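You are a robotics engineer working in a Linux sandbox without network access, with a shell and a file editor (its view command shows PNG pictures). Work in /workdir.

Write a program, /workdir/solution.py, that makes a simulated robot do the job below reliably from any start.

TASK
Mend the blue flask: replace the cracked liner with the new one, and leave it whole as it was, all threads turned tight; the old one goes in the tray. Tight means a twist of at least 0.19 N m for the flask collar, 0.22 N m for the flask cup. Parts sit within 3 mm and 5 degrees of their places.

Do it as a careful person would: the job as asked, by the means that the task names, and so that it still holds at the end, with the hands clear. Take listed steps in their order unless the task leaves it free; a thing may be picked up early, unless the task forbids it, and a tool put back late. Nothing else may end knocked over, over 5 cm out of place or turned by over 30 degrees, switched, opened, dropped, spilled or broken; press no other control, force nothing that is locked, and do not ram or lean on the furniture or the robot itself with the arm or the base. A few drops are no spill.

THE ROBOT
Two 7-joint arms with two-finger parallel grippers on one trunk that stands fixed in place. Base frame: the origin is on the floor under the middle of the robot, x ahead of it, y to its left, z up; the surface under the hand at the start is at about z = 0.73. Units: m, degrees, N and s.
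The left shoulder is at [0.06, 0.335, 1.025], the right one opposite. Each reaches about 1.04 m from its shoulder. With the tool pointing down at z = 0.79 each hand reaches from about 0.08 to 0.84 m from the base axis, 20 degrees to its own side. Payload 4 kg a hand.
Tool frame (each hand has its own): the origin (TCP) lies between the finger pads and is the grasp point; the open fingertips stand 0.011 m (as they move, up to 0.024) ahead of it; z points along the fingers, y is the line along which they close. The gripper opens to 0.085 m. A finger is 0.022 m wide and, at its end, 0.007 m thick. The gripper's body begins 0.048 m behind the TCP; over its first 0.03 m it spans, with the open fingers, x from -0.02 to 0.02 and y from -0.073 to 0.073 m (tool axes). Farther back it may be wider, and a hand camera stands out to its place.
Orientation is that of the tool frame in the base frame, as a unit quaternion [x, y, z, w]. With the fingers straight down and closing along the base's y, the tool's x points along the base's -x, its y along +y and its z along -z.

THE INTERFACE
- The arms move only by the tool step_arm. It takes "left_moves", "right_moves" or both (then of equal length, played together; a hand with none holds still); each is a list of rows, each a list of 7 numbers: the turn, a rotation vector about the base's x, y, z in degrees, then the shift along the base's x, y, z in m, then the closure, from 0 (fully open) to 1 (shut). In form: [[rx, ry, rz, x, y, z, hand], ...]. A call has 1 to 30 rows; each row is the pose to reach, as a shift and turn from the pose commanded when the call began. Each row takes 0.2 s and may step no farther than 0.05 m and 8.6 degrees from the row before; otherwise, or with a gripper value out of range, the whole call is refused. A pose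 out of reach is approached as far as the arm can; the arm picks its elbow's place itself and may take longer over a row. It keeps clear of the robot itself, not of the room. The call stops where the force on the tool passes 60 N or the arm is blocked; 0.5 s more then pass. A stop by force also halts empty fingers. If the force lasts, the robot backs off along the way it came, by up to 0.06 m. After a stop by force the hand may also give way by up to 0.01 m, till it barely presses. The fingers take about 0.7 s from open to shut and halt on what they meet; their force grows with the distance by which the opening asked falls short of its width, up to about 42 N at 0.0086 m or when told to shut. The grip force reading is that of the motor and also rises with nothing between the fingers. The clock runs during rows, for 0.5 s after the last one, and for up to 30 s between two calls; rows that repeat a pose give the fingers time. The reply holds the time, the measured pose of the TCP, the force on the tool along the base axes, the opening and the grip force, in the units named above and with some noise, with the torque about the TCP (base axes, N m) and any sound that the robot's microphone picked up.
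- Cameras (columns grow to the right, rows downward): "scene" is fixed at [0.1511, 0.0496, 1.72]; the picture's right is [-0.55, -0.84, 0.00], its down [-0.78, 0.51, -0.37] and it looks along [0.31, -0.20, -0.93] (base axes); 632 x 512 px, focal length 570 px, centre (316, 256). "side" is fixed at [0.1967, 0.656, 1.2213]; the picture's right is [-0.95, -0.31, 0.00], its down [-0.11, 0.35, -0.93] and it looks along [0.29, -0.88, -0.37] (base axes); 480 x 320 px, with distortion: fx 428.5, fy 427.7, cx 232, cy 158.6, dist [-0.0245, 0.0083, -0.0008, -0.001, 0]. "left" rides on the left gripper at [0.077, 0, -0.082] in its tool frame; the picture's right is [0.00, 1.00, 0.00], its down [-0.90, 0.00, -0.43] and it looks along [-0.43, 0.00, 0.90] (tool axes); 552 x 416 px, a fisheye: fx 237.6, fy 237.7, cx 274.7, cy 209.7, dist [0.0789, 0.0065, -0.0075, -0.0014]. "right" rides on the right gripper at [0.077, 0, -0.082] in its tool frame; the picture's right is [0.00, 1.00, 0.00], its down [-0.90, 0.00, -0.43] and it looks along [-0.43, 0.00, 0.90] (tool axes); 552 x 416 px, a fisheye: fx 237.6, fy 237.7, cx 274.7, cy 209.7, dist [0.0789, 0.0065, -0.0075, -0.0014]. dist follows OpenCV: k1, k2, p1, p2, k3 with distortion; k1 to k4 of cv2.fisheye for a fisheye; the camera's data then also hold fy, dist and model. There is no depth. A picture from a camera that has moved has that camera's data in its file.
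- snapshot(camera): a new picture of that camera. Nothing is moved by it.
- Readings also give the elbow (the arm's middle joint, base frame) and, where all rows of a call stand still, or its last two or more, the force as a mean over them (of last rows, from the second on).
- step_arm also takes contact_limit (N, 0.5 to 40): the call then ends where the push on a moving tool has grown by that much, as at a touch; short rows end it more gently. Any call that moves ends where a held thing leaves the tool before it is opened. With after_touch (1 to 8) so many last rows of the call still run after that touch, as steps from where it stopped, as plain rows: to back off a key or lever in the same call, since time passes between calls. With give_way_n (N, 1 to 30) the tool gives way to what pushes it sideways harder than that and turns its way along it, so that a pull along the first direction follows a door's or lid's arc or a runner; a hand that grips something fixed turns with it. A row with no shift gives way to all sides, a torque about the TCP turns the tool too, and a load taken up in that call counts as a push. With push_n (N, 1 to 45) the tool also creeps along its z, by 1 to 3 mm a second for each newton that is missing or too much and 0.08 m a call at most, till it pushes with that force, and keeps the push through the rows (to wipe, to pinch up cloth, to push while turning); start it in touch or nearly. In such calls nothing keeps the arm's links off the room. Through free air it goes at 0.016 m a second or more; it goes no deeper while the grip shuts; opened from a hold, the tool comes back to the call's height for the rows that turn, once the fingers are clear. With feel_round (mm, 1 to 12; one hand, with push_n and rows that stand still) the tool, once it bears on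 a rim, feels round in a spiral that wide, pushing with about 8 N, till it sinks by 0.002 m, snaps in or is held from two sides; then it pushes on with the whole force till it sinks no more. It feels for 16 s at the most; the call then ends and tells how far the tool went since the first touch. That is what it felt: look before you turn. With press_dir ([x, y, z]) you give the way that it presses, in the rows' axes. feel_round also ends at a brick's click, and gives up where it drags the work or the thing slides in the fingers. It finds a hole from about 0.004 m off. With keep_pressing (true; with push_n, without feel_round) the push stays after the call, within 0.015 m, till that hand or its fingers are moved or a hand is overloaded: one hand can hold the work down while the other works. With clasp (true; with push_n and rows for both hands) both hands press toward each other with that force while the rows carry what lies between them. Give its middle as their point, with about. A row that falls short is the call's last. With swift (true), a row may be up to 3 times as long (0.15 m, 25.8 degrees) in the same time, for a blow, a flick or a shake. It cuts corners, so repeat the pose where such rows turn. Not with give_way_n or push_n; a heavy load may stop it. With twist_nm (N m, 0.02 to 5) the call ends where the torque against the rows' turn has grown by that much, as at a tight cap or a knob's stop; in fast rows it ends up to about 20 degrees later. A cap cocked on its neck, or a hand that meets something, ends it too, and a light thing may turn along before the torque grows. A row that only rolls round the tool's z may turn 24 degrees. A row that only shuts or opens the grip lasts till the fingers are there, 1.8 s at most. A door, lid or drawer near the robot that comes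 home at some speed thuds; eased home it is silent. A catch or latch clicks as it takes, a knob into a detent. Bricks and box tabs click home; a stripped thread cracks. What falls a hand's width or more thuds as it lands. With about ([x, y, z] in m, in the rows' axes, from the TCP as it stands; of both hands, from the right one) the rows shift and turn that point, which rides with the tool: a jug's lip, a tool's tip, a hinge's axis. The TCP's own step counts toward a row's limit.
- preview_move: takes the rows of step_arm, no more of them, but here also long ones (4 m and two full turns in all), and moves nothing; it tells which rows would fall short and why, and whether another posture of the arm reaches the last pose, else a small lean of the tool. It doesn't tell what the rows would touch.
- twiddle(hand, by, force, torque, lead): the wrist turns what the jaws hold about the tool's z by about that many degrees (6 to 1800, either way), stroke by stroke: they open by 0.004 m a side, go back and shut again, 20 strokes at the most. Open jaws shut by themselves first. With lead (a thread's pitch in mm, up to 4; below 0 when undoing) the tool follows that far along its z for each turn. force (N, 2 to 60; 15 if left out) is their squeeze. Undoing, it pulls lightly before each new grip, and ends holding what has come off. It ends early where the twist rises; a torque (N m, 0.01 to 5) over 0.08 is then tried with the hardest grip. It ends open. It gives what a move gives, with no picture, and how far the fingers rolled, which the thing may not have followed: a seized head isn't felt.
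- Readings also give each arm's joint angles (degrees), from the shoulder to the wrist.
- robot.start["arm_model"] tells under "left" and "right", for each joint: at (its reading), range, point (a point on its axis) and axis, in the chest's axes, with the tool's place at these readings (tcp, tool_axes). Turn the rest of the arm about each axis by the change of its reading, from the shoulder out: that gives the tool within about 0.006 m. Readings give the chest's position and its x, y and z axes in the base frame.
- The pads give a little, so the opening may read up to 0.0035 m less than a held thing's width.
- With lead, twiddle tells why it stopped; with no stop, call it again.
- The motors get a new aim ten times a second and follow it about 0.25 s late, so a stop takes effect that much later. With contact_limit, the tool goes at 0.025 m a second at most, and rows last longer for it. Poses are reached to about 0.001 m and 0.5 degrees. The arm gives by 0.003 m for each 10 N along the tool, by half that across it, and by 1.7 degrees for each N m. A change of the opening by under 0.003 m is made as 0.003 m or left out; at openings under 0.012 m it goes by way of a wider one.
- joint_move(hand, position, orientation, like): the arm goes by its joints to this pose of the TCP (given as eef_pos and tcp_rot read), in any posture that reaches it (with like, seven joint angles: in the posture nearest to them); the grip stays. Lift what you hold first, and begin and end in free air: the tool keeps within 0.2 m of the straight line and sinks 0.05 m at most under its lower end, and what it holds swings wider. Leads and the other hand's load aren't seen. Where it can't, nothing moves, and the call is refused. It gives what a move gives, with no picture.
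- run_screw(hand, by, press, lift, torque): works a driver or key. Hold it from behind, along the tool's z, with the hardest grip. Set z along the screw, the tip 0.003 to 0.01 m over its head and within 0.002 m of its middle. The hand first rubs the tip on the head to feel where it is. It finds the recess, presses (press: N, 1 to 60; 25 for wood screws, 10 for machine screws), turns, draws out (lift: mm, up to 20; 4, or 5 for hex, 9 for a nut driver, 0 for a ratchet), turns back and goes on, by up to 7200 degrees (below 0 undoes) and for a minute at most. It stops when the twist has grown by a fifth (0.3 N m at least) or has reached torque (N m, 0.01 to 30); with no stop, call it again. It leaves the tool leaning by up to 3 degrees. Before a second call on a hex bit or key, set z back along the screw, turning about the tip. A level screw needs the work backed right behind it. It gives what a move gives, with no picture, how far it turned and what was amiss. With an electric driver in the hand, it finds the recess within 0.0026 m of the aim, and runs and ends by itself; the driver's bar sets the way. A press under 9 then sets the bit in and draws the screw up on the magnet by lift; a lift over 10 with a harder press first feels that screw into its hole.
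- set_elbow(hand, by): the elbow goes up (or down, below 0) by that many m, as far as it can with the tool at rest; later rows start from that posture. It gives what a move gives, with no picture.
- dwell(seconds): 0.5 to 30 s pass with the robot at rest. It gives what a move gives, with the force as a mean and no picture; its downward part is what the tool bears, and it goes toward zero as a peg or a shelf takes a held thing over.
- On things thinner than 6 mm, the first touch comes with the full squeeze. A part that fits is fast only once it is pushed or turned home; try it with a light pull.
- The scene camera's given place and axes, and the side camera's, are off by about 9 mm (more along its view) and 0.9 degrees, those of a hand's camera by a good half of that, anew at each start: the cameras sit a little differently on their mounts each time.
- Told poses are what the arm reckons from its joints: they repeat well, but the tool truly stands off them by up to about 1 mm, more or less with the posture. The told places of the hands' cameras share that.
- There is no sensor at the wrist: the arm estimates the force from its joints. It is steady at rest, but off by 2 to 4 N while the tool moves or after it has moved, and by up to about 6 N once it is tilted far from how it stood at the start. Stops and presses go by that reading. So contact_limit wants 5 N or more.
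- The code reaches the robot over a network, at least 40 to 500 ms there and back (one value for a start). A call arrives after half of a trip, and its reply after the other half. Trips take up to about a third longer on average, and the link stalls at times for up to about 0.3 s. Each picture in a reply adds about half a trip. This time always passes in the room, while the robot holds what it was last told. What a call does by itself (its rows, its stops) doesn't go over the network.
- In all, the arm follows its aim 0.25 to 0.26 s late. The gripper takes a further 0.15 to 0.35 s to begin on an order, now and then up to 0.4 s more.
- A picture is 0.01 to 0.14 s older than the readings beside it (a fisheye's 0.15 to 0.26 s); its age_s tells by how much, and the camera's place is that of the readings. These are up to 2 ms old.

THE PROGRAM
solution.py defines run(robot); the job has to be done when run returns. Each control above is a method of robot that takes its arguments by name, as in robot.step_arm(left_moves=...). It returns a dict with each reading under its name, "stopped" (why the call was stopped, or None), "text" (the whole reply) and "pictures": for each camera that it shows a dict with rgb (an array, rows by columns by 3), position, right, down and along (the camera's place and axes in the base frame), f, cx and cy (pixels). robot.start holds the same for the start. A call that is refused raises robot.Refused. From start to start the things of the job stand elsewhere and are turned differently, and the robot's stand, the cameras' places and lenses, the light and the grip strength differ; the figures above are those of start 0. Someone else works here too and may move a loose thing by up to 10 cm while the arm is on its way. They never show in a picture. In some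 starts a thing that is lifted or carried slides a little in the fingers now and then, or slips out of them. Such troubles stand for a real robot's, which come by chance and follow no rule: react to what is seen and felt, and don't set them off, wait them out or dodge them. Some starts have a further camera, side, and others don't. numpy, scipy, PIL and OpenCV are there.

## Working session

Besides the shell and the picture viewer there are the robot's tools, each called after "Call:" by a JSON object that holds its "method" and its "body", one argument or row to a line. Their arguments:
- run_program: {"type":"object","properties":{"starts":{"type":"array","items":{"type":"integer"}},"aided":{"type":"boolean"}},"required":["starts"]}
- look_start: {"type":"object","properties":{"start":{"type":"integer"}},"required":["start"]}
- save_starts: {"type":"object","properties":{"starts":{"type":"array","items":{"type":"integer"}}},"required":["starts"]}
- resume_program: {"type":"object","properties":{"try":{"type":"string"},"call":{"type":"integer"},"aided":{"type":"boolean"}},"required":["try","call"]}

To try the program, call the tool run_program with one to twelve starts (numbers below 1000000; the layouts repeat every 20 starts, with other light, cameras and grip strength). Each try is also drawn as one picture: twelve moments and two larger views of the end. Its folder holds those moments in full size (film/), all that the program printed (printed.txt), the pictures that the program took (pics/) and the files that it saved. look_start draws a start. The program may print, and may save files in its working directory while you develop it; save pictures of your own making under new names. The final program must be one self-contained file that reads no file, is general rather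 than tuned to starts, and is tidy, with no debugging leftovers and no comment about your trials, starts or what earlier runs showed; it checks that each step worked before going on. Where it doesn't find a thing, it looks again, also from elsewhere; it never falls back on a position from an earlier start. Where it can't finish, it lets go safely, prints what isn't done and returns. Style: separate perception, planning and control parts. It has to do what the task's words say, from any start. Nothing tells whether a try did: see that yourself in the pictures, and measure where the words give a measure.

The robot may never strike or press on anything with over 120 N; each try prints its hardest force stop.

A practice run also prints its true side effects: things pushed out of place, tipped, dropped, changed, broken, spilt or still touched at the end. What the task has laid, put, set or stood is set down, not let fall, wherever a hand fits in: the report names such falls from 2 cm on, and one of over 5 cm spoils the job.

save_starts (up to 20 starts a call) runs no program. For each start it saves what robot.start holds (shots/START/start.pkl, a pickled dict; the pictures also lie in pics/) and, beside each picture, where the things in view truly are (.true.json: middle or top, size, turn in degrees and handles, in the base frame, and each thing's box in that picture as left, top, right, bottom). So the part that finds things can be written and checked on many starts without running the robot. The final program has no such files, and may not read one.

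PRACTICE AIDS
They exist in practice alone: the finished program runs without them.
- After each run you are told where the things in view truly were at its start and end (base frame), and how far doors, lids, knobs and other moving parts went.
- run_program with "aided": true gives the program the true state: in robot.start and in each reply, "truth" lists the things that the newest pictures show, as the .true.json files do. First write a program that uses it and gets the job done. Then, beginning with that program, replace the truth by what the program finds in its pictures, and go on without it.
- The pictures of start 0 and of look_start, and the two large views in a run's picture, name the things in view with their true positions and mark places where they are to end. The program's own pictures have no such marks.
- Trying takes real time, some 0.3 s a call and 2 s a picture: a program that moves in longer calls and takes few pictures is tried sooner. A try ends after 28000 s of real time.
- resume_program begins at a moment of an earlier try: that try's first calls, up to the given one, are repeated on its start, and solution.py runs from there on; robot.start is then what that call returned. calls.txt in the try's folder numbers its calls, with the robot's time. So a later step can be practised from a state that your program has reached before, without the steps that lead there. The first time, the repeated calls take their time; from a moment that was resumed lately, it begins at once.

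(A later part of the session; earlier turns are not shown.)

```bash
cd /workdir; cat src/e_control.py
```

```text
# ======================================================================================
# Control: the two hands
# ======================================================================================

class Trouble(Exception):
    """A step did not work; barred holds (arm, place) if that is because an arm did not get to a place."""

    def __init__(self, message, *barred):
        super().__init__(message)
        self.barred = barred


@dataclass
class Load:
    """A part in a hand, with its pose in the tool frame and a view of it in that pose."""
    part: Shape
    pose: Pose
    view: View = None

    @property
    def lean(self):
        """Of the hand, when the part is upright."""
        return np.degrees(np.arctan2(self.pose.axis[0], -self.pose.axis[2]))


class Rig:
    """The robot with its newest readings."""

    def __init__(self, robot):
        self.robot, self.readings = robot, dict(robot.start)
        self.left, self.right = Hand(self, "left"), Hand(self, "right")

    def call(self, name, **arguments):
        try:
            reply = getattr(self.robot, name)(**arguments)
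        except self.robot.Refused as refusal:
            raise Trouble(f"{name} was refused: {refusal}") from refusal
        self.readings.update(reply)
        return reply

    def move(self, goals, step=0.035, settle=False, **options):
        """Takes hands along straight lines to {hand: (position, orientation)}; tells whether it was stopped."""
        legs = {hand: hand.leg(*goal) for hand, goal in goals.items()}
        count = int(max(1, *(np.ceil(max(np.linalg.norm(shift) / step, (abs(spin) + np.linalg.norm(tilt)) / 8))
                             for shift, spin, tilt in legs.values())))
        shares, done = [*np.arange(1, count + 1) / count] + [1.0] * settle, 0.0
        for first in range(0, len(shares), 20):
            batch, rows = shares[first:first + 20], {}
            for hand, (shift, spin, tilt) in legs.items():
                turns = [Rotation.from_rotvec(share * spin * UP, degrees=True)
                         * Rotation.from_rotvec(share * tilt, degrees=True) for share in (done, *batch)]
                rows[hand.name + "_moves"] = [
                    [*(turn * turns[0].inv()).as_rotvec(degrees=True), *(shift * (share - done)), hand.closure]
                    for share, turn in zip(batch, turns[1:])]
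            if self.call("step_arm", **{key: np.array(r).tolist() for key, r in rows.items()}, **options)["stopped"]:
                return True
            done = batch[-1]
        return False


class Hand:
    """One arm with its gripper and camera."""

    def __init__(self, rig, name):
        self.rig, self.name, self.arm = rig, name, LEFT if name == "left" else RIGHT
        self.camera, self.closure, self.load = Camera(), 0.0, None

    def reading(self, key):
        return np.array(self.rig.readings[f"{self.name}_{key}"], float)

    @property
    def position(self):
        return self.reading("eef_pos")

    @property
    def orientation(self):
        return Rotation.from_quat(self.reading("tcp_rot")).as_matrix()

    @property
    def roll(self):
        return self.arm.roll(self.position, self.orientation)

    @property
    def points_down(self):
        return self.orientation[2, 2] < -0.5

    @property
    def gap(self):
        return float(self.reading("finger_gap"))

    def look(self):
        return View(self.rig.call("snapshot", camera=self.name)["pictures"][self.name], self.camera, self.gap)

    # ---- the arm

    def leg(self, position, orientation):
        """Shift, turn about the vertical and remaining tilt to a pose; the wrist goes the way round that is open."""
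        now, spin = self.orientation, 0.0
        if max(now[2, 2], orientation[2, 2]) < -0.7:
            wrist = -self.arm.side * self.reading("joint angles")[6]
            roll = wrist + wrap(self.arm.roll(self.position, now) - wrist)
            spin = (self.arm.roll(position, orientation) + self.arm.bearing(position)
                    - roll - self.arm.bearing(self.position))
        tilt = Rotation.from_matrix(rotation(-spin * UP) @ orientation @ now.T).as_rotvec(degrees=True)
        return position - self.position, spin, tilt

    def change_posture(self, position, orientation, joints):
        self.rig.call("joint_move", hand=self.name, position=[float(v) for v in position],
                      orientation=Rotation.from_matrix(orientation).as_quat().tolist(),
                      like=[float(v) for v in joints])

    def go(self, position, orientation=None, step=0.035):
        """Moves through free air and checks that it arrives."""
        orientation = self.orientation if orientation is None else orientation
        stopped = self.rig.move({self: (position, orientation)}, step, settle=True)
        self.check_load()
        if stopped:
            raise Trouble(f"the {self.name} hand was stopped: {self.rig.readings['stopped']}", (self.arm, position))
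        if np.linalg.norm(self.position - position) > 0.006:
            raise Trouble(f"the {self.name} hand fell short of a pose", (self.arm, position))

    def feel(self, shift, force):
        """Moves slowly by a shift, or till it touches something; tells whether it did."""
        touched = self.rig.move({self: (self.position + shift, self.orientation)}, 0.004, contact_limit=force)
        self.check_load()
        return touched

    def feel_round(self, width):
        """Presses on and searches in a small spiral for the way down."""
        self.rows([(0, 0)] * 2, push_n=8, feel_round=1000 * width)

    def rows(self, rows, **options):
        """Plays rows of turn about the vertical and rise; tells whether it was stopped."""
        moves = [[0.0, 0.0, float(turn), 0.0, 0.0, float(rise), self.closure] for turn, rise in rows]
        return bool(self.rig.call("step_arm", **{self.name + "_moves": moves}, **options)["stopped"])

    def turn(self, angle, pace, rise=0.0, **options):
        """Rolls about the vertical by pace degrees a row; tells whether it was stopped."""
        count = int(np.ceil(abs(angle) / pace))
        return self.rows(np.outer(np.arange(1, count + 1) / count, (angle, rise)), **options)

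    def raise_elbow(self):
        """Brings the elbow back up, where it stays clear of what stands beside the robot."""
        highest = self.arm.elbow_and_wrist(self.position, self.orientation)
        if highest and np.linalg.norm(highest[0] - self.reading("elbow")) > 0.07:
            self.rig.call("set_elbow", hand=self.name, by=float(highest[0][2] - self.reading("elbow")[2]))

    # ---- the fingers and what they hold

    def set_gap(self, gap):
        closure = float(np.clip(1 - gap / FULL_GAP, 0.0, 1.0))
        if closure != self.closure:
            self.closure, self.load = closure, None
            self.rows([(0, 0)])

    def grip(self, part, foot):
        """Shuts the fingers, which centres it between them, on a part that stands upright at foot."""
        self.set_gap(0.0)
        if not self.spans(part):
            raise Trouble(f"the {self.name} hand did not get hold of the {part.name}")
        pose = self.in_tool(Pose(foot, UP))
        self.load = Load(part, Pose(pose.foot * (1, 0, 1), pose.axis))

    def spans(self, part):
        return -0.005 < self.gap - part.width < 0.003

    def check_load(self):
        if self.load and not self.spans(self.load.part):
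            part, self.load = self.load.part, None
            raise Trouble(f"the {part.name} has slipped out of the {self.name} hand")

    def in_tool(self, pose):
        return Pose((pose.foot - self.position) @ self.orientation, pose.axis @ self.orientation)

    def in_base(self, pose):
        return Pose(self.position + self.orientation @ pose.foot, self.orientation @ pose.axis)

    @property
    def load_pose(self):
        return self.in_base(self.load.pose)

    def note_load(self):
        """Notes how the camera shows the freshly gripped part, so that a later slide can be told."""
        self.load.view = self.look()
        say('note', self.load.part.name, 0)

    def follow_load(self, view):
        """Corrects the held part's pose if it has slid between the fingers; gives how far it sank and turned."""
        load, hinge = self.load, self.orientation[:, 1]
        sunk, turned = find_slide(load.part, self.load_pose, load.view, view, self.position, hinge)
        turned *= abs(turned) > (4 if load.part.height > 0.05 else 7)
        if sunk or turned:
            load.pose, load.view = self.in_tool(self.load_pose.moved(-sunk * UP, turned * hinge, self.position)), view
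        return sunk, turned

    def bring(self, foot, orientation, step=0.025):
        """Moves so that the foot of the held part comes to a place."""
        self.go(foot - orientation @ self.load.pose.foot, orientation, step)

    def lower(self, floor):
        """Lowers the held part till it bears on something; gives how far its foot then is over a floor."""
        for _ in range(2):
            self.feel((floor - 0.012 - self.load_pose.foot[2]) * UP, 6.0)
            if self.load_pose.foot[2] < floor + 0.003:
                break
        return self.load_pose.foot[2] - floor
```

```bash
cd /workdir; cat src/a_head.py src/c_find.py
```

```text
"""Mend the blue flask: swap its cracked liner for the new one and screw it together again.

The left hand holds the casing from the side while the right hand works from above.
The file has five parts: known shapes, perception, planning, control and the job itself.
Lengths are in metres and angles in degrees, in the robot's base frame.
"""
from contextlib import suppress
from dataclasses import dataclass, replace
from functools import cached_property, partial
from itertools import chain, combinations, islice

import cv2
import numpy as np
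from numpy.lib.stride_tricks import sliding_window_view
from scipy import ndimage
from scipy.spatial.transform import Rotation


def say(*a):
    pass


# ======================================================================================
# Known shapes
# ======================================================================================

TABLE_GUESS = 0.73
UP = np.array([0.0, 0.0, 1.0])
FULL_GAP = 0.085
CAMERA_IN_TOOL = np.array([0.077, 0.0, -0.082])
CAMERA_AXES_IN_TOOL = np.array([[0.0, 1.0, 0.0], [-0.902, 0.0, -0.432], [-0.432, 0.0, 0.902]])


def wrap(angle):
    return (angle + 180.0) % 360.0 - 180.0


def heading(angle):
    return np.array([np.cos(np.radians(angle)), np.sin(np.radians(angle))])


def rotation(vector):
    return Rotation.from_rotvec(vector, degrees=True).as_matrix()


def at(xy, z):
    return np.array([xy[0], xy[1], z], float)


@dataclass(frozen=True)
class Shape:
    """A round part. Its outline and its circular edges (the top one first) are (radius, height over its foot)."""
    name: str
    outline: tuple
    rings: tuple
    colour: str
    grip_height: float = 0.0    # of the tool's centre over the foot
    width: float = 0.0          # where it is gripped
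    seat: float = 0.0           # of its foot over the casing's foot, when it is in place
    pitch: float = 0.0          # of its thread

    @property
    def height(self):
        return self.outline[-1][1]

    @property
    def radius(self):
        return max(radius for radius, _ in self.outline)

    @property
    def thread(self):
        """How far over its place the part rests before it is screwed on."""
        return 0.006 if self.pitch else 0.0

    @property
    def turns(self):
        """The angle from the start of its thread to the end."""
        return 360 * self.thread / self.pitch

    def radius_at(self, height):
        radii, heights = np.transpose(self.outline)
        return np.interp(height, heights, radii, left=0.0, right=0.0)


def in_millimetres(*pairs):
    return tuple((a / 1000, b / 1000) for a, b in pairs)


CASING = Shape("casing", in_millimetres((32.5, 0), (32.5, 126), (29.5, 126.1), (29.5, 138), (26.3, 138.1), (26.3, 150)),
               in_millimetres((24, 150), (26.3, 150), (32.5, 126), (32.5, 0)), "blue", 0.085, 0.065)
BARREL = replace(CASING, outline=CASING.outline[:2], rings=CASING.rings[2:])    # what the cup leaves in view
NEW_LINER = Shape("new liner",
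                  in_millimetres((21, 0), (23, 4), (23, 140), (22, 146), (19.5, 151.5), (16.5, 155), (16.5, 174)),
                  in_millimetres((13.3, 174), (16.5, 174), (16.5, 155)), "dark", 0.180, 0.033, 0.008)
OLD_LINER = replace(NEW_LINER, name="cracked liner")
COLLAR = Shape("collar", in_millimetres((29, 0), (29, 22), (20.3, 31), (20.3, 37.5)),
               in_millimetres((20.3, 37.5), (17.3, 37.5), (29, 22), (29, 0)), "black", 0.026, 0.058, 0.138, 0.003)
STOPPER = Shape("stopper", in_millimetres((12.5, 0), (13, 14.9), (19, 15), (19, 29), (17, 31)),
                in_millimetres((18.3, 30.3), (19, 15)), "red", 0.0345, 0.038, 0.167)
CUP = Shape("cup", in_millimetres((32.5, 0), (32.5, 38), (28.2, 76.5), (27, 79), (25, 80)),
            in_millimetres((27, 79), (32.5, 0)), "cream", 0.046, 0.065, 0.126, 0.004)
ASSEMBLY = (NEW_LINER, COLLAR, STOPPER, CUP)
PARTS = (OLD_LINER, *ASSEMBLY)
TRAY_SIZE = np.array([0.23, 0.13, 0.03])
TRAY_FLOOR = 0.004


def flask_shape(parts):
    """The casing with these parts in place, as one shape."""
    parts = [CASING, *parts]
    corners = sorted({round(part.seat + height, 5) for part in parts for _, height in part.outline})
    heights = [corners[0]] + [h + d for h in corners[1:-1] for d in (-1e-6, 1e-6)] + [corners[-1] - 1e-6]
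    outline = tuple((max(float(part.radius_at(h - part.seat)) for part in parts), h) for h in heights)
    parts.sort(key=lambda part: -part.seat - part.height)
    rings = tuple((radius, part.seat + height) for part in parts for radius, height in part.rings)
    return Shape("flask", outline, rings, parts[0].colour)


def hand_boxes(gap):
    """The fingers and the palm as boxes (low corner, high corner) in the tool frame, at a finger gap."""
    tip = 0.0245 - 0.0135 * (gap / FULL_GAP) ** 3
    half = gap / 2
    boxes = [((-0.030, -0.040, -0.090), (0.030, 0.040, -0.064))]
    for side in (-1, 1):
        for inner, outer, back, front, width in ((half, half + 0.010, tip - 0.040, tip, 0.011),
                                                 (half + 0.004, half + 0.031, tip - 0.062, tip - 0.040, 0.016),
                                                 (half / 2 + 0.008, half + 0.031, -0.085, tip - 0.055, 0.020)):
            low, high = sorted((side * inner, side * outer))
            boxes.append(((-width, low, back), (width, high, front)))
    return np.array(boxes)


def box_points(box, step):
    """Points on the faces of a box."""
    axes = [np.linspace(low, high, int(np.ceil((high - low) / step)) + 1) for low, high in zip(*box)]
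    points = np.stack(np.meshgrid(*axes, indexing="ij"), -1).reshape(-1, 3)
    return points[(np.isclose(points, box[0]) | np.isclose(points, box[1])).any(1)]


# ======================================================================================
# Perception: finding and measuring the round parts
# ======================================================================================

SEEN, SURE = 0.2, 0.35      # qualities of a match


@dataclass
class Pose:
    """Where a round part is: the middle of its foot and the direction of its axis."""
    foot: np.ndarray
    axis: np.ndarray
    quality: float = 0.0

    @property
    def xy(self):
        return self.foot[:2]

    def moved(self, shift, turn, pivot):
        matrix = rotation(turn)
        return Pose(pivot + matrix @ (self.foot - pivot) + shift, matrix @ self.axis)


def contour(shape, pose, eye):
    """The points of a part's silhouette and circular edges that can be seen from eye, with their tangents."""
    toward = eye - pose.foot
    eye_height = toward @ pose.axis
    front = toward - eye_height * pose.axis + 1e-9 * np.cross(pose.axis, (0.6, 0.8, 0.1))
    distance = np.linalg.norm(front)
    frame = np.array([front / distance, np.cross(pose.axis, front / distance), pose.axis])
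    points, tangents = [], []
    for radius, height in shape.rings:
        angle = np.linspace(0, 2 * np.pi, int(radius / 0.0003), endpoint=False)
        points.append(np.column_stack([radius * np.cos(angle), radius * np.sin(angle), 0 * angle + height]))
        tangents.append(np.column_stack([-np.sin(angle), np.cos(angle), 0 * angle]))
    for (r0, h0), (r1, h1) in zip(shape.outline, shape.outline[1:]):
        share = np.arange(0.0015, h1 - h0, 0.003) / (h1 - h0)
        radius, height, slope = r0 + share * (r1 - r0), h0 + share * (h1 - h0), (r1 - r0) / (h1 - h0)
        cos = (radius - slope * (height - eye_height)) / distance
        radius, height, cos = (v[abs(cos) < 0.98] for v in (radius, height, cos))
        for sin in (np.sqrt(1 - cos ** 2), -np.sqrt(1 - cos ** 2)):
            points.append(np.column_stack([radius * cos, radius * sin, height]))
            tangents.append(np.column_stack([slope * cos, slope * sin, 0 * cos + 1]))
    points, tangents = np.concatenate(points), np.concatenate(tangents)
    sight = (distance, 0, eye_height) - points
    sight /= np.linalg.norm(sight, axis=1, keepdims=True)
    along = points[:, None] + sight[:, None] * np.geomspace(0.002, 0.2, 16)[:, None]
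    hidden = (np.hypot(along[..., 0], along[..., 1]) < shape.radius_at(along[..., 2]) - 0.0005).any(1)
    return pose.foot + points[~hidden] @ frame, tangents[~hidden] @ frame


def visible_contour(shape, pose, view):
    """The contour's points that a view shows, with their pixels, their normals there and their weights."""
    points, tangents = contour(shape, pose, view.origin)
    seen = view.read(view.clear, view.project(points)) > 0.5
    points, pixels = points[seen], view.project(points[seen])
    course = view.project(points + 1e-4 * tangents[seen]) - pixels
    length = np.linalg.norm(course, axis=1)
    return points, pixels, course[:, ::-1] * (1, -1) / length[:, None], np.minimum(length / 0.05, 1.0)


def edges_across(view, pixels, normals, reach):
    """How much like an edge the picture is at each half pixel along each normal, from 0 to 1."""
    steps = np.arange(-2 * reach, 2 * reach + 1) / 2
    line = pixels[:, None] + normals[:, None] * steps[:, None]
    aside = normals[:, None, ::-1] * (1, -1)
    tones = sum(view.read(view.tones, line + k * aside) for k in (-1.2, 0, 1.2)) / 3
    slope = np.linalg.norm(np.gradient(tones, 0.5, axis=1), axis=2)
    lengthwise = np.linalg.norm(view.read(view.tones, line + aside) - view.read(view.tones, line - aside), axis=2) / 2
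    strength = slope / (ndimage.maximum_filter1d(slope, 9, axis=1) + lengthwise + 2.5)
    return strength ** 2 * view.read(view.clear, line)


def fit(shape, views, pose, reach, lift=0.0):
    """Shifts an upright part sideways within reach, and up or down within lift, till its contour lies on edges."""
    freedoms = np.diag([reach, reach, lift])[:3 if lift else 2]
    for span, count in ((1.0, 23 if lift else 33), (0.3, 11), (0.12, 9)):
        trials = np.stack(np.meshgrid(*[np.linspace(-span, span, count)] * len(freedoms)), -1).reshape(-1, len(freedoms))
        scores, total = np.zeros(len(trials)), 1e-9
        for view in views:
            points, pixels, normals, weight = visible_contour(shape, pose, view)
            if len(points) < 20:
                continue
            rates = ((view.project(points + 0.01 * freedoms[:, None]) - pixels) * normals).sum(-1) * 100
            extent = int(min(abs(rates).sum(0).max() * span, 80)) + 4
            blur = np.median(np.linalg.norm(rates, axis=0)) * span / (count - 1) * 2
            edges = ndimage.gaussian_filter1d(edges_across(view, pixels, normals, extent), max(blur, 0.3), axis=1)
            places = np.clip(2 * (trials @ rates + extent), 0, 4 * extent - 1e-3)
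            index, rows = places.astype(int), np.arange(len(points))
            scores += (edges[rows, index] * (1 - places + index) + edges[rows, index + 1] * (places - index)) @ weight
            total += weight.sum()
        best = (scores / total - 0.02 * (trials ** 2).sum(1)).argmax()
        pose = Pose(pose.foot + trials[best] @ freedoms, pose.axis, scores[best] / total)
    return pose


def colour_share(shape, views, pose):
    """How well the top of a part at this pose has the part's colour; 0 where it cannot be seen."""
    inner = shape is COLLAR
    radius, height = (0.0245, 0.0265) if inner else (0.7 * shape.rings[0][0], shape.height)
    across = np.linalg.svd(pose.axis[None])[2][1:]
    points = pose.foot + height * pose.axis + radius * heading(np.arange(0, 360, 15)).T @ across
    votes = np.concatenate([view.read(view.colours[shape.colour], view.project(points))
                            [view.read(view.clear, view.project(points)) > 0.5] for view in views])
    return votes.mean() if len(votes) > 6 else 0.0


def top_likeness(shape, views, grid, foot_height):
    """For each cell, how much the views agree that the round top of an upright part lies over it."""
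    radius, height = shape.rings[0]
    cells = np.arange(-int(0.04 / grid.step), int(0.04 / grid.step) + 1) * grid.step
    spread, angle = np.hypot(cells[:, None], cells), np.arctan2(cells, cells[:, None])
    ring = np.exp(-0.5 * ((spread - radius) / (0.6 * grid.step)) ** 2)
    disc = abs(spread - 0.022) < 0.004 if shape is COLLAR else spread < 0.85 * radius
    total, seen = 0.0, 0.0
    for view in views:
        pixels = view.project(grid.points(foot_height + height))
        clear = view.read(view.clear, pixels)
        down, across = np.gradient(view.read(view.tones, pixels), axis=(0, 1))
        scale = cv2.erode(clear, np.ones((3, 3))) / ((down ** 2 + across ** 2).sum(2) + 25)
        edge = (cv2.filter2D((down ** 2 - across ** 2).sum(2) * scale, -1, ring * np.cos(2 * angle) / ring.sum())
                + cv2.filter2D(2 * (down * across).sum(2) * scale, -1, ring * np.sin(2 * angle) / ring.sum()))
        colour = cv2.filter2D(view.read(view.colours[shape.colour], pixels) * clear, -1, disc / disc.sum())
        total = total + np.maximum(edge, 0) * colour
        seen = seen + cv2.filter2D(clear, -1, disc / disc.sum())
    return total / (seen + 0.15 * len(views))


def judge(shape, views, foot):
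    """The pose of an upright part close to a place; its quality tells how well the views bear it out."""
    pose = fit(shape, views, Pose(foot, UP), 0.005)
    return replace(pose, quality=pose.quality * ramp(colour_share(shape, views, pose), 0.0, 0.7))


def find(shape, views, foot_height, near=None, reach=0.13, allowed=None):
    """The likeliest pose of an upright part, anywhere on the table or near a point; None if it is not seen."""
    grid = Grid(0.002) if near is None else Grid(0.002, near[:2] - reach - 0.04, near[:2] + reach + 0.04)
    likeness = top_likeness(shape, views, grid, foot_height)
    if near is not None:
        likeness *= np.linalg.norm(grid.xy - near[:2], axis=2) < reach
    if allowed is not None:
        likeness *= allowed(grid.xy)
    peaks = (likeness == ndimage.maximum_filter(likeness, 11)) & (likeness > max(0.04, 0.4 * likeness.max()))
    found = [judge(shape, views, at(xy, foot_height)) for xy in grid.xy[peaks][np.argsort(-likeness[peaks])[:4]]]
    say('find', shape.name, [(round(p.quality, 2), p.xy.round(4).tolist()) for p in found[:3]])
    return max((pose for pose in found if pose.quality > SEEN), key=lambda pose: pose.quality, default=None)


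def find_slide(shape, pose, before, now, pivot, hinge):
    """How far a held part has sunk, and turned about the line between the fingers, from one view to another."""
    points, pixels, normals, weight = visible_contour(shape, pose, now)
    pattern, edges = edges_across(before, pixels, normals, 4), edges_across(now, pixels, normals, 44)
    pattern = (pattern - pattern.mean(1, keepdims=True)) * weight[:, None]
    match = np.einsum("ik,isk->is", pattern, sliding_window_view(edges, pattern.shape[1], axis=1))
    sinks, turns = np.arange(-0.002, 0.0201, 0.0005), np.arange(-20, 20.1, 0.5)
    turned = pivot + (points - pivot) @ rotation(turns[:, None] * hinge).transpose(0, 2, 1)
    offsets = ((now.project(turned - sinks[:, None, None, None] * UP) - pixels) * normals).sum(-1)
    scores = match[np.arange(len(points)), np.clip(2 * offsets + 80.5, 0, 160).astype(int)].sum(-1)
    sink, turn = np.unravel_index(scores.argmax(), scores.shape)
    say('slide', shape.name, round(sinks[sink] * 1000, 1), turns[turn], round(match[:, 80].sum() / scores.max(), 2))
    return (sinks[sink], turns[turn]) if scores.max() > 2 * match[:, 80].sum() else (0.0, 0.0)


def track(shape, views, known, allowed):
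    """A part's pose near its known one; None if the views do not show it."""
    pose = judge(shape, views, known.foot)
    if pose.quality > SURE:
        return pose
    other = find(shape, views, known.foot[2], known.xy, allowed=allowed)
    if other and other.quality > max(SURE, 1.5 * pose.quality):
        return other
    return pose if pose.quality > SEEN else None


# ======================================================================================
# Perception: the tray and the rest of the table
# ======================================================================================

@dataclass
class Tray:
    xy: np.ndarray
    yaw: float

    def outside(self, xy):
        """How far points lie outside the rim, seen from above; below zero inside."""
        offset = np.asarray(xy) - self.xy
        beyond = abs(np.stack([offset @ heading(self.yaw), offset @ heading(self.yaw + 90)], -1)) - TRAY_SIZE[:2] / 2
        return np.linalg.norm(np.maximum(beyond, 0), axis=-1) + np.minimum(beyond.max(-1), 0)


def tally(views, grid, height, colour):
    """Per cell at a height: the summed share of a colour over the views, and how many views see it."""
    votes, seen = 0.0, 0.0
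    for view in views:
        pixels = view.project(grid.points(height))
        clear = view.read(view.clear, pixels)
        votes, seen = votes + view.read(view.colours[colour], pixels) * clear, seen + clear
    return votes, seen


def find_tray(views, table, known=None):
    """The dull rectangle of the tray's size with wood round it; known if nothing fits clearly better."""
    grid = Grid(0.004) if known is None else Grid(0.004, known.xy - 0.28, known.xy + 0.28)
    wood, seen = tally(views, grid, table + 0.7 * TRAY_SIZE[2], "wood")
    dull = tally(views, grid, table + 0.7 * TRAY_SIZE[2], "dull")[0]
    patch = Grid(grid.step, (-0.16, -0.16), (0.161, 0.161)).xy
    best, tray, to_beat = 0.0, None, 0.35 if known is None else 0.6
    for yaw in np.arange(0, 180, 3):
        outside = Tray(np.zeros(2), yaw).outside(patch)
        score = 1.0
        for votes, zone in ((dull, outside < -0.004), (wood, abs(outside - 0.014) < 0.009)):
            kernel = (zone / zone.sum()).astype(np.float32)
            share, covered = (cv2.filter2D(v, -1, kernel, borderType=cv2.BORDER_CONSTANT)
                            for v in (votes / (seen + 0.01), seen / (seen + 0.01)))
            score = score * share / np.maximum(covered, 0.6)
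        if known is not None:
            distance = np.linalg.norm(grid.xy - known.xy, axis=2)
            score *= distance < 0.13
            if abs(wrap(2 * (yaw - known.yaw))) < 10:
                to_beat = max(to_beat, 1.25 * score[distance < 0.008].max())
        if score.max() > best:
            best, tray = score.max(), Tray(grid.xy[score > 0.99 * score.max()].mean(0), yaw)
    say('tray', round(best, 2), round(to_beat, 2), tray)
    return tray if best > to_beat else known


class Surroundings:
    """The bare table and whatever else stands on it, leaving out the things of the job."""

    def __init__(self, views, table, tray, spots):
        self.grid, self.table = Grid(0.01), table
        votes, seen = tally(views, self.grid, table, "wood")
        bare = votes > np.clip(0.3 * seen, 0.6, 1.8)
        on_table = np.maximum.accumulate(bare, axis=0)
        bare |= on_table & (tray.outside(self.grid.xy) < 0.025)
        for xy in spots:
            bare |= on_table & (np.linalg.norm(self.grid.xy - xy, axis=2) < 0.055)
        self.bare_reach = (ndimage.distance_transform_edt(np.pad(bare, 1))[1:-1, 1:-1] - 0.5) * self.grid.step

        clutter = ~bare & (seen > 0.5) & (on_table | ~bare.any(0))
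        pale = ndimage.uniform_filter(tally(views, self.grid, table, "pale")[0] / (seen + 0.01), 9) > 0.3
        boards = ndimage.binary_opening(clutter & pale, np.ones((6, 6)))
        heights = np.where(clutter, 0.015, -1.0)
        for row in range(1, len(heights)):
            heights[row] = np.where(boards[row], np.clip(heights[row - 1], 0, 0.27) + 0.016, heights[row])
        self.heights = heights
        free = np.arange(0, 0.45, self.grid.step) > heights[..., None]
        self.distances = (ndimage.distance_transform_edt(free) - 0.5) * self.grid.step

    def bare_radius(self, xy):
        """Radius of the bare wood round points."""
        return self.grid.read(self.bare_reach, xy)

    def distance(self, points):
        cells = (points - at(self.grid.low, self.table)) / self.grid.step
        values = ndimage.map_coordinates(self.distances, cells.reshape(-1, 3).T, order=1, mode="nearest")
        return values.reshape(points.shape[:-1])
```

```bash
cd /workdir; cat src/d_plan.py
```

```text
# ======================================================================================
# Planning
# ======================================================================================

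TRAVEL_HEIGHT = 0.27        # of an empty hand over the table
HEADROOM = 0.025            # of a carried part over the flask
LOW_CARRY = 0.015           # of a liner that is only shifted on the table
FLASK_LIFTS = (0.015, 0.05)
STANDOFF = 0.125            # of the holding hand from the flask's axis, before it closes in
WORK_REACH = 0.61           # of the flask from the right shoulder
WRIST_BACK = 0.3095         # from the tool's centre


@dataclass(frozen=True)
class Arm:
    """Reach and orientations of one arm; side is 1 for the left and -1 for the right."""
    side: int

    @property
    def shoulder(self):
        return np.array([0.06, 0.335 * self.side, 1.025])

    def spread(self, xy):
        return np.linalg.norm(np.asarray(xy)[..., :2] - self.shoulder[:2], axis=-1)

    def bearing(self, xy):
        return np.degrees(np.arctan2(xy[1] - self.shoulder[1], xy[0] - self.shoulder[0]))

    def down(self, xy, roll, lean=0.0):
        """Fingers down; at roll 0 the wrist is in the middle of its range and a lean points the fingers outward."""
        return rotation((self.bearing(xy) + roll) * UP) @ np.diag([1.0, -1.0, -1.0]) @ rotation([0, lean, 0])

    def roll(self, xy, orientation):
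        return wrap(np.degrees(np.arctan2(orientation[0, 1], -orientation[1, 1])) - self.bearing(xy))

    def elbow_and_wrist(self, position, orientation):
        """With the elbow at its highest; None where the pose is out of easy reach."""
        upper, fore = 0.4208, 0.3143
        wrist = position - WRIST_BACK * orientation[:, 2]
        distance = np.linalg.norm(wrist - self.shoulder)
        if not 0.27 < distance < 0.716:
            return None
        line = (wrist - self.shoulder) / distance
        along = (upper ** 2 - fore ** 2 + distance ** 2) / (2 * distance)
        lift = (UP - line * line[2]) / np.sqrt(1 - line[2] ** 2)
        elbow = self.shoulder + along * line + np.sqrt(upper ** 2 - along ** 2) * lift
        return (elbow, wrist) if (wrist - elbow) @ orientation[:, 2] / fore > np.cos(np.radians(110)) else None

    def reaches(self, position, orientation):
        return self.elbow_and_wrist(position, orientation) is not None

    def upright_joints(self, xy, roll):
        return [-self.side * self.bearing(xy), 20, 0, 75, 0, 90, -self.side * roll]

    def rest_pose(self):
        position = np.array([0.40, 0.02 + 0.28 * self.side, 1.10])
        return position, self.down(position, 0)

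    def survey_poses(self, attempt):
        """Poses from which the table is seen from many sides, heights and slants, other ones at each attempt."""
        aside = 0.025 * heading(135 * attempt) * (attempt > 0)
        for x, y, z, roll, lean in ((0.42, 0.17, 1.08, 60, (-18, -10)), (0.53, 0.16, 1.12, -25, (0, 0)),
                                    (0.52, 0.20, 1.05, -20, (-24, 0)), (0.46, 0.15, 1.06, -110, (0, 0)),
                                    (0.42, 0.20, 1.08, -40, (0, -24))):
            position = at(aside + (x, 0.04 + self.side * y), z)
            slant = rotation([self.side * lean[0], lean[1], 0])
            yield position, slant @ self.down(position, -self.side * roll)


LEFT, RIGHT = Arm(1), Arm(-1)


def sideways(azimuth):
    """Fingers nearly level and pointing along an azimuth, with the camera on top."""
    return rotation(azimuth * UP) @ rotation([0, 3, 0]) @ np.array([[0.0, 0, 1], [0, -1, 0], [1, 0, 0]])


SIDEWAYS_REST = np.array([0.42, 0.22, 1.10]), sideways(-80)
SIDEWAYS_JOINTS = [0, 50, 0, 110, 90, -90, 0]


def hand_balls(position, orientation, gap):
    """Gripper, camera and wrist as balls (x, y, z, radius) in the base frame."""
    balls = [(0, 0, -0.09, 0.04), (-0.033, 0, -0.092, 0.022), (0.077, 0, -0.107, 0.025)]
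    balls += [(0, 0, -back, 0.047) for back in (0.15, 0.20, 0.25)]
    for side in (-1, 1):
        balls += [(0.006, side * (gap / 2 + 0.005), 0.014, 0.007), (-0.006, side * (gap / 2 + 0.005), 0.014, 0.007),
                  (0, side * (gap / 2 + 0.006), -0.008, 0.012), (0, side * (gap / 2 + 0.014), -0.038, 0.019),
                  (0, side * 0.035, -0.065, 0.024), (0.03, side * 0.025, -0.152, 0.032), (0, side * 0.04, -0.31, 0.05)]
    balls = np.array(balls)
    return np.column_stack([position + balls[:, :3] @ orientation.T, balls[:, 3]])


def open_gap(shape):
    return min(shape.width + 0.024, FULL_GAP)


def grip_position(shape, foot, orientation):
    """Where the tool's centre goes to grip an upright part; a leaning hand pivots about the fingertips."""
    slant = np.hypot(*orientation[:2, 2])
    return foot + (shape.grip_height - 0.0155 + 0.005 * slant) * UP - 0.0155 * orientation[:, 2]


def beyond(first, second):
    """Signed distance from a solid, given how far a point lies beyond it in two directions at right angles."""
    return np.hypot(np.maximum(first, 0), np.maximum(second, 0)) + np.minimum(np.maximum(first, second), 0)


@dataclass
class Hold:
    """How the left hand holds the flask: from which side, where, and how high it carries it there."""
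    azimuth: float
    spot: np.ndarray
    lift: float


@dataclass
class Scene:
    """What is known of the table: the flask, the parts that stand loose, the tray and the left hand's hold.

    barred holds (arm, place) for each place that an arm has failed to get to.
    """
    surroundings: Surroundings
    table: float
    tray: Tray
    flask: Pose
    fitted: list
    loose: dict
    hold: Hold = None
    barred: tuple = ()

    @property
    def over_flask(self):
        return self.table + flask_shape(self.fitted).height + HEADROOM

    def clearing_height(self, part):
        """Of a part that is only moved out of the way: the brittle liner is kept close to the table."""
        return self.table + LOW_CARRY if part is NEW_LINER else self.over_flask

    def without(self, part):
        return replace(self, loose={other: pose for other, pose in self.loose.items() if other != part})

    def having(self, part, xy):
        return replace(self, loose={**self.loose, part: Pose(self.ground(xy), UP)})

    def held(self, hold):
        return replace(self, hold=hold, flask=Pose(self.ground(hold.spot), UP))

    def in_tray(self, xy):
        return self.tray.outside(xy[:2]) < 0

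    def bars(self, arm, xy):
        return any(other is arm and np.linalg.norm(place[:2] - xy[:2]) < 0.04 for other, place in self.barred)

    def ground(self, xy):
        return at(xy, self.table + TRAY_FLOOR * self.in_tray(xy))

    def vacant(self, part, xy):
        """Whether a loose part could stand at these points, which nothing else is known to take up."""
        others = [(CASING, self.flask), *self.without(part).loose.items()]
        free = np.all([np.linalg.norm(xy - pose.xy, axis=-1) > part.radius + other.radius - 0.008
                       for other, pose in others], axis=0)
        return free & (self.tray.outside(xy) > 0) if part is NEW_LINER else free

    def hold_pose(self, xy, azimuth, back=0.0):
        return at(xy - back * heading(azimuth), self.table + CASING.grip_height), sideways(azimuth)

    def approach(self, xy, azimuth):
        """The balls that the left hand sweeps as it closes in on a place."""
        return np.vstack([hand_balls(*self.hold_pose(xy, azimuth, back), FULL_GAP)
                          for back in np.linspace(0, STANDOFF, 4)])

    def clearance(self, balls, flask=True):
        """The least distance of each set of balls from the things on the table."""
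        points = balls[..., :3]
        from_rim = abs(self.tray.outside(points[..., :2]) + 0.003) - 0.003
        distance = np.minimum(self.surroundings.distance(points),
                              beyond(from_rim, points[..., 2] - self.table - TRAY_SIZE[2]))
        posts = [(pose.xy, part.radius, pose.foot[2] + part.height) for part, pose in self.loose.items()]
        if flask:
            posts += [(self.flask.xy, part.radius, self.table + part.seat + part.height)
                      for part in (CASING, *self.fitted)]
        if self.hold:
            holder = hand_balls(*self.hold_pose(self.flask.xy, self.hold.azimuth), CASING.width)
            posts += [(ball[:2], ball[3], ball[2] + ball[3]) for ball in holder]
        for xy, radius, top in posts:
            distance = np.minimum(distance, beyond(np.linalg.norm(points[..., :2] - xy, axis=-1) - radius,
                                                   points[..., 2] - top))
        return (distance - balls[..., 3]).min(-1)

    def beside_holder(self, balls):
        """The least distance of each set of balls from the arm that holds the flask, seen from above."""
        if not self.hold:
            return np.inf
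        arm = np.linspace(LEFT.shoulder[:2], self.flask.xy - WRIST_BACK * heading(self.hold.azimuth), 8)
        return (np.linalg.norm(balls[..., None, :2] - arm, axis=-1).min(-1) - balls[..., 3]).min(-1) - 0.055


def read_scene(views, table, fitted, loose):
    """The scene that the views show, given what was last on the flask and on the table; None if it is not seen."""
    missing = [part for part in PARTS if part not in fitted and part not in loose]
    options = [(fitted, fitted)] + [(fitted + [part], fitted + [replace(part, seat=part.seat + part.thread)])
                                    for part in missing if part.seat == ASSEMBLY[min(len(fitted), 3)].seat]
    flasks = [(find(flask_shape(shown), views, table), parts) for parts, shown in options]
    flask, fitted = max(flasks, key=lambda found: found[0].quality if found[0] else 0.0)
    tray = find_tray(views, table)
    if flask is None or tray is None:
        return None
    scene = Scene(None, table, tray, flask, list(fitted), {})
    for part, known in loose.items():
        pose = judge(part, views, known.foot)
        if pose.quality > SEEN:
            scene = scene.having(part, pose.xy)
    for part in PARTS:
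        if part not in scene.fitted and part not in scene.loose:
            pose = find(part, views, table, allowed=partial(scene.vacant, part))
            scene = scene.having(part, pose.xy) if pose else scene
    spots = [pose.xy for pose in (flask, *scene.loose.values())]
    return replace(scene, surroundings=Surroundings(views, table, tray, spots))


def best_grip(scene, arm, part, foot, lean, margin=0.006):
    """The freest orientation for gripping or releasing a part that stands at foot, with its cost; None if none."""
    scene, choices = scene.without(part), []
    highest = scene.table + max(TRAVEL_HEIGHT, CASING.height + HEADROOM + part.grip_height)
    for roll in range(-120, 121, 15):
        orientation = arm.down(foot, roll, lean)
        position = grip_position(part, foot, orientation)
        if arm.reaches(position, orientation) and arm.reaches(at(position, highest), orientation):
            choices.append((roll, orientation, hand_balls(position, orientation, open_gap(part))))
    if not choices or scene.bars(arm, foot):
        return None
    balls = np.array([balls for _, _, balls in choices])
    room = np.minimum(scene.clearance(balls), scene.beside_holder(balls))
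    costs = 10 * np.maximum(0.025 - room, 0) + [0.0003 * abs(roll) for roll, _, _ in choices]
    best = np.where(room > margin, costs, np.inf).argmin()
    return (costs[best], choices[best][1]) if room[best] > margin else None


def plan_grip(scene, arm, part, foot):
    """Cost, orientation and lean for picking a part up, with the hand as upright as it can be; None if it can't."""
    for lean in (0, 12, 24, -12, -24, 36):
        grip = best_grip(scene, arm, part, foot, lean)
        if grip:
            return grip[0] + 0.01 * abs(lean), grip[1], lean
    return None


def plan_route(scene, arm, part, start, goal, height):
    """Waypoints and the lowest foot height, from height on, at which a held part gets from start to goal."""
    scene, ring = scene.without(part), heading(np.arange(0, 360, 30)).T
    levels = ((0, 0), (0, part.radius), (part.grip_height - 0.024, part.width / 2 + 0.012),
              (part.grip_height + 0.025, part.width / 2 + 0.035), (part.grip_height + 0.08, 0.10))
    body = np.concatenate([np.column_stack([radius * ring, np.full((len(ring), 2), (z, 0))]) for z, radius in levels])
    vias = (start + goal) / 2 + Grid(0.04, (-0.2, -0.2), (0.21, 0.21)).xy.reshape(-1, 2)
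    vias = vias[(arm.spread(vias) > 0.3) & (arm.spread(vias) < max(arm.spread(start), arm.spread(goal), 0.58))]
    vias = vias[np.argsort(np.linalg.norm(vias - start, axis=1) + np.linalg.norm(vias - goal, axis=1))]

    def room(a, b, z):
        line = np.linspace(a, b, int(np.linalg.norm(b - a) / 0.012) + 2)
        if z < scene.table + 0.025 and scene.surroundings.bare_radius(line).min() < 0.01:
            return -1.0
        return scene.clearance(body + np.column_stack([line, np.full((len(line), 2), (z, 0))])[:, None]).min()

    for z in height + np.array([0.0, 0.02, 0.04]):
        needed = min(0.012, room(start, start, z) - 0.002, room(goal, goal, z) - 0.002)
        if needed < -0.012:
            continue
        if room(start, goal, z) > needed:
            return [goal], z
        for via in vias:
            if room(start, via, z) > needed and room(via, goal, z) > needed:
                return [via, goal], z
    return None


def spots_for(scene, part, near):
    """Places on bare wood where the right hand can stand a part and fetch it again, with costs, best first."""
    scene = scene.without(part)
    xy = scene.surroundings.grid.xy[::2, ::2].reshape(-1, 2)
    spread, bare, from_tray = RIGHT.spread(xy), scene.surroundings.bare_radius(xy), scene.tray.outside(xy)
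    usable = (bare > part.radius + 0.015) & (from_tray > part.radius + 0.015) & (spread > 0.3) & (spread < 0.64)
    usable &= xy[:, 1] > -0.34
    cost = (np.linalg.norm(xy - near, axis=1) + 4 * np.maximum(0.075 - bare, 0) + 3 * np.maximum(0.06 - from_tray, 0)
            + 2 * np.maximum(abs(spread - 0.46) - 0.10, 0) + 2 * np.maximum(-0.25 - xy[:, 1], 0))
    others = [(scene.flask.xy, 0.14)] + [(pose.xy, 0.13 if max(other.height, part.height) > 0.1 else 0.10)
                                         for other, pose in scene.loose.items()]
    for place, berth in others:
        distance = np.linalg.norm(xy - place, axis=1)
        usable &= distance > berth - 0.03
        cost += 6 * np.maximum(berth - distance, 0)
    if scene.hold:
        for ball in scene.approach(scene.flask.xy, scene.hold.azimuth):
            usable &= beyond(np.linalg.norm(xy - ball[:2], axis=1) - part.radius,
                             ball[2] - scene.table - part.height) > ball[3] + 0.01
    for index in np.flatnonzero(usable)[np.argsort(cost[usable])]:
        grip = best_grip(scene, RIGHT, part, at(xy[index], scene.table), 0, margin=0.012)
        if grip:
            yield cost[index] + grip[0], xy[index]


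def spots_in_tray(scene):
    """Places on the tray's middle line where the right hand can stand the old liner, from the centre out."""
    for along in (0, 0.02, -0.02, 0.04, -0.04, 0.06, -0.06):
        xy = scene.tray.xy + along * heading(scene.tray.yaw)
        if best_grip(scene, RIGHT, OLD_LINER, scene.ground(xy), 0, margin=0.015):
            yield xy


def plan_set_down(scene, arm, load, wish):
    """Foot and hand orientation for standing a held part: as wished, in the tray if it belongs there, or nearby."""
    places = chain([] if wish is None else [wish], spots_in_tray(scene) if load.part is OLD_LINER else [],
                   (xy for _, xy in spots_for(scene, load.part, scene.flask.xy)))
    for xy in places:
        grip = best_grip(scene, arm, load.part, scene.ground(xy), load.lean)
        if grip:
            return scene.ground(xy), grip[1]
    return None


def side_is_free(scene, xy, azimuth, margin):
    """Whether the left hand can come down beside a place and close in on it from an azimuth."""
    position, orientation = scene.hold_pose(xy, azimuth, STANDOFF)
    stations = (at(position, scene.table + TRAVEL_HEIGHT), position, scene.hold_pose(xy, azimuth)[0])
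    return (all(LEFT.reaches(station, orientation) for station in stations) and not scene.bars(LEFT, position)
            and scene.clearance(scene.approach(xy, azimuth), flask=False) > margin)


def way_is_free(scene, hold, margin):
    """Whether the left hand can carry the flask straight to the hold's spot."""
    rim = np.column_stack([CASING.radius * heading(np.arange(0, 360, 30)).T, np.zeros((12, 2))])
    carried = [np.vstack([hand_balls(*scene.hold_pose(xy, hold.azimuth), FULL_GAP), rim + (*xy, scene.table, 0),
                          rim + (*xy, scene.table + 0.1, 0)]) + (0, 0, hold.lift, 0)
               for xy in np.linspace(scene.flask.xy, hold.spot, 20)]
    room = replace(scene, hold=None).clearance(np.array(carried), flask=False)
    return room.min() > min(margin, 0.01, room[0] - 0.002, room[-1] - 0.002)


def hold_fits(scene, hold, margin):
    """Whether the left hand can take the flask and bring it to the work spot, and the right hand turn above it."""
    if not all(side_is_free(scene, xy, hold.azimuth, margin) for xy in (scene.flask.xy, hold.spot)):
        return False
    if scene.bars(RIGHT, hold.spot):
        return False
    above = at(hold.spot, scene.table + COLLAR.seat + COLLAR.grip_height)
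    turning = np.vstack([hand_balls(above, RIGHT.down(above, roll), FULL_GAP) for roll in range(-120, 121, 30)])
    return scene.clearance(turning, flask=False) > margin and (not hold.lift or way_is_free(scene, hold, margin))


def possible_holds(scene, margin):
    """Ways to hold the flask at the few nearest spots that suit both hands."""
    start = scene.flask.xy
    xy = scene.surroundings.grid.xy[::2, ::2].reshape(-1, 2)
    xy = xy[(abs(RIGHT.spread(xy) - 0.48) < WORK_REACH - 0.50) & (scene.surroundings.bare_radius(xy) > 0.06)
            & (scene.tray.outside(xy) > 0.045) & (np.linalg.norm(xy - start, axis=1) > 0.02)]
    spots = list(xy[np.argsort(np.linalg.norm(xy - start, axis=1))])
    if 0.33 < RIGHT.spread(start) < WORK_REACH:
        spots.insert(0, start)
    azimuths = [azimuth for azimuth in range(-105, -44, 10) if side_is_free(scene, start, azimuth, margin)]
    taken = []
    for spot in spots[:120]:
        if len(taken) == 3 or any(np.linalg.norm(spot - other) < 0.06 for other in taken):
            continue
        holds = []
        for azimuth in azimuths:
            ways = (Hold(azimuth, spot, lift) for lift in ((0.0,) if spot is start else FLASK_LIFTS))
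            holds += [next((hold for hold in ways if hold_fits(scene, hold, margin)), None)]
        if any(holds):
            taken.append(spot)
            yield from filter(None, holds)


def plan_clearing(scene, hold, part, margin):
    """Cost, arm and place for getting a part out of the hold's way and into the right hand's reach."""
    foot, working = scene.loose[part].foot, scene.held(hold)

    def harmless(xy):
        return hold_fits(replace(scene, loose={}).having(part, xy), hold, margin + 0.005)

    grip = plan_grip(working, RIGHT, part, foot)
    if grip and RIGHT.spread(foot) < 0.68 and harmless(foot):
        return grip[0], None, foot[:2]
    grips = {arm: plan_grip(scene, arm, part, foot) for arm in (LEFT, RIGHT)}
    arms = sorted((arm for arm in grips if grips[arm]), key=lambda arm: grips[arm][0])
    for cost, xy in islice(spots_for(working, part, (foot[:2] + hold.spot) / 2), 60):
        if np.linalg.norm(xy - scene.flask.xy) < 0.11 or not harmless(xy):
            continue
        for arm in arms:
            if best_grip(scene, arm, part, scene.ground(xy), grips[arm][2]):
                route = plan_route(scene, arm, part, foot[:2], xy, scene.clearing_height(part))
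                if route:
                    return 0.1 + cost + grips[arm][0] + 5 * (route[1] - scene.table), arm, xy
    return None


def plan_around(scene, hold, margin):
    """The cost of working with a hold, and the moves (part, arm, place) that must come first; None if it won't do."""
    cost, moves = 0.002 * abs(hold.azimuth + 75), []
    if hold.lift:
        cost += 0.25 + 2 * hold.lift + np.linalg.norm(hold.spot - scene.flask.xy)
    for part in (part for part in ASSEMBLY if part in scene.loose):
        clearing = plan_clearing(scene, hold, part, margin)
        if clearing is None:
            return None
        price, arm, place = clearing
        cost, scene = cost + price, scene.having(part, place)
        moves += [(part, arm, place)] if arm else []
    if OLD_LINER in scene.fitted:
        working = scene.held(hold)
        cost += 0.5 * (next(spots_in_tray(working), None) is None)
        for part in scene.fitted[:0:-1]:
            price, place = next(spots_for(working, part, hold.spot), (2.0, hold.spot))
            cost, working = cost + 0.5 * price, working.having(part, place)
    return cost, moves


def plan_work(scene):
    """The cheapest hold with the moves that must come first; None if there is none."""
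    fixed = replace(scene, loose={part: pose for part, pose in scene.loose.items() if part not in ASSEMBLY})
    for margin in (0.012, 0.004):
        plans = [(hold, plan_around(scene, hold, margin)) for hold in possible_holds(fixed, margin)]
        plans = [(plan[0], hold, plan[1]) for hold, plan in plans if plan]
        if plans:
            say('plan', margin, len(plans), min(plan[0] for plan in plans))
            return min(plans, key=lambda plan: plan[0])[1:]
    return None


def plan_return(scene, home):
    """How the held flask can be brought back to a place; None if the way is not free."""
    ways = (Hold(scene.hold.azimuth, home, lift) for lift in FLASK_LIFTS)
    if not side_is_free(replace(scene, hold=None), home, scene.hold.azimuth, 0.0):
        return None
    return next((way for way in ways if way_is_free(scene, way, 0.004)), None)
```

```bash
cd /workdir; python dev/show.py 028_start242 72 116 | cut -c1-260
```

```text
78 139s note cup 0
79 141s pull cup 0.0071 [ 2.7  0.7 -8.4]
80 142s pull cup 0.0126 [ -2.    2.  -14.3]
81 144s TROUBLE the right hand fell short of a pose
85 151s tray 0.91 1.13 Tray(xy=array([ 0.418, -0.192]), yaw=np.int64(0))
85 151s slide cup -1.0 4.5 -0.24
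89 155s tray 1.0 1.25 Tray(xy=array([ 0.418, -0.192]), yaw=np.int64(0))
89 155s slide cup 0.5 -0.5 1.0
92 162s down cup [ 0.0007 -0.0003  0.022 ]
92 162s TROUBLE something is in the way of the cup
96 167s tray 1.0 1.25 Tray(xy=array([ 0.418, -0.192]), yaw=np.int64(0))
96 167s slide cup 2.5 0.0 0.75
99 173s down cup [-0.0001  0.      0.0213]
99 173s TROUBLE something is in the way of the cup
102 177s tray 1.0 1.25 Tray(xy=array([ 0.418, -0.192]), yaw=np.int64(0))
102 177s slide cup 3.5 0.5 0.49
105 183s down cup [0.0005 0.0004 0.0171]
105 183s TROUBLE something is in the way of the cup
108 187s tray 1.0 1.25 Tray(xy=array([ 0.418, -0.192]), yaw=np.int64(0))
108 187s slide cup 0.5 0.5 0.82
111 194s down cup [0.0001 0.0001 0.0169]
111 194s TROUBLE something is in the way of the cup
114 198s tray 1.0 1.25 Tray(xy=array([ 0.418, -0.192]), yaw=np.int64(0))
114 198s slide cup 0.5 1.0 0.7
```

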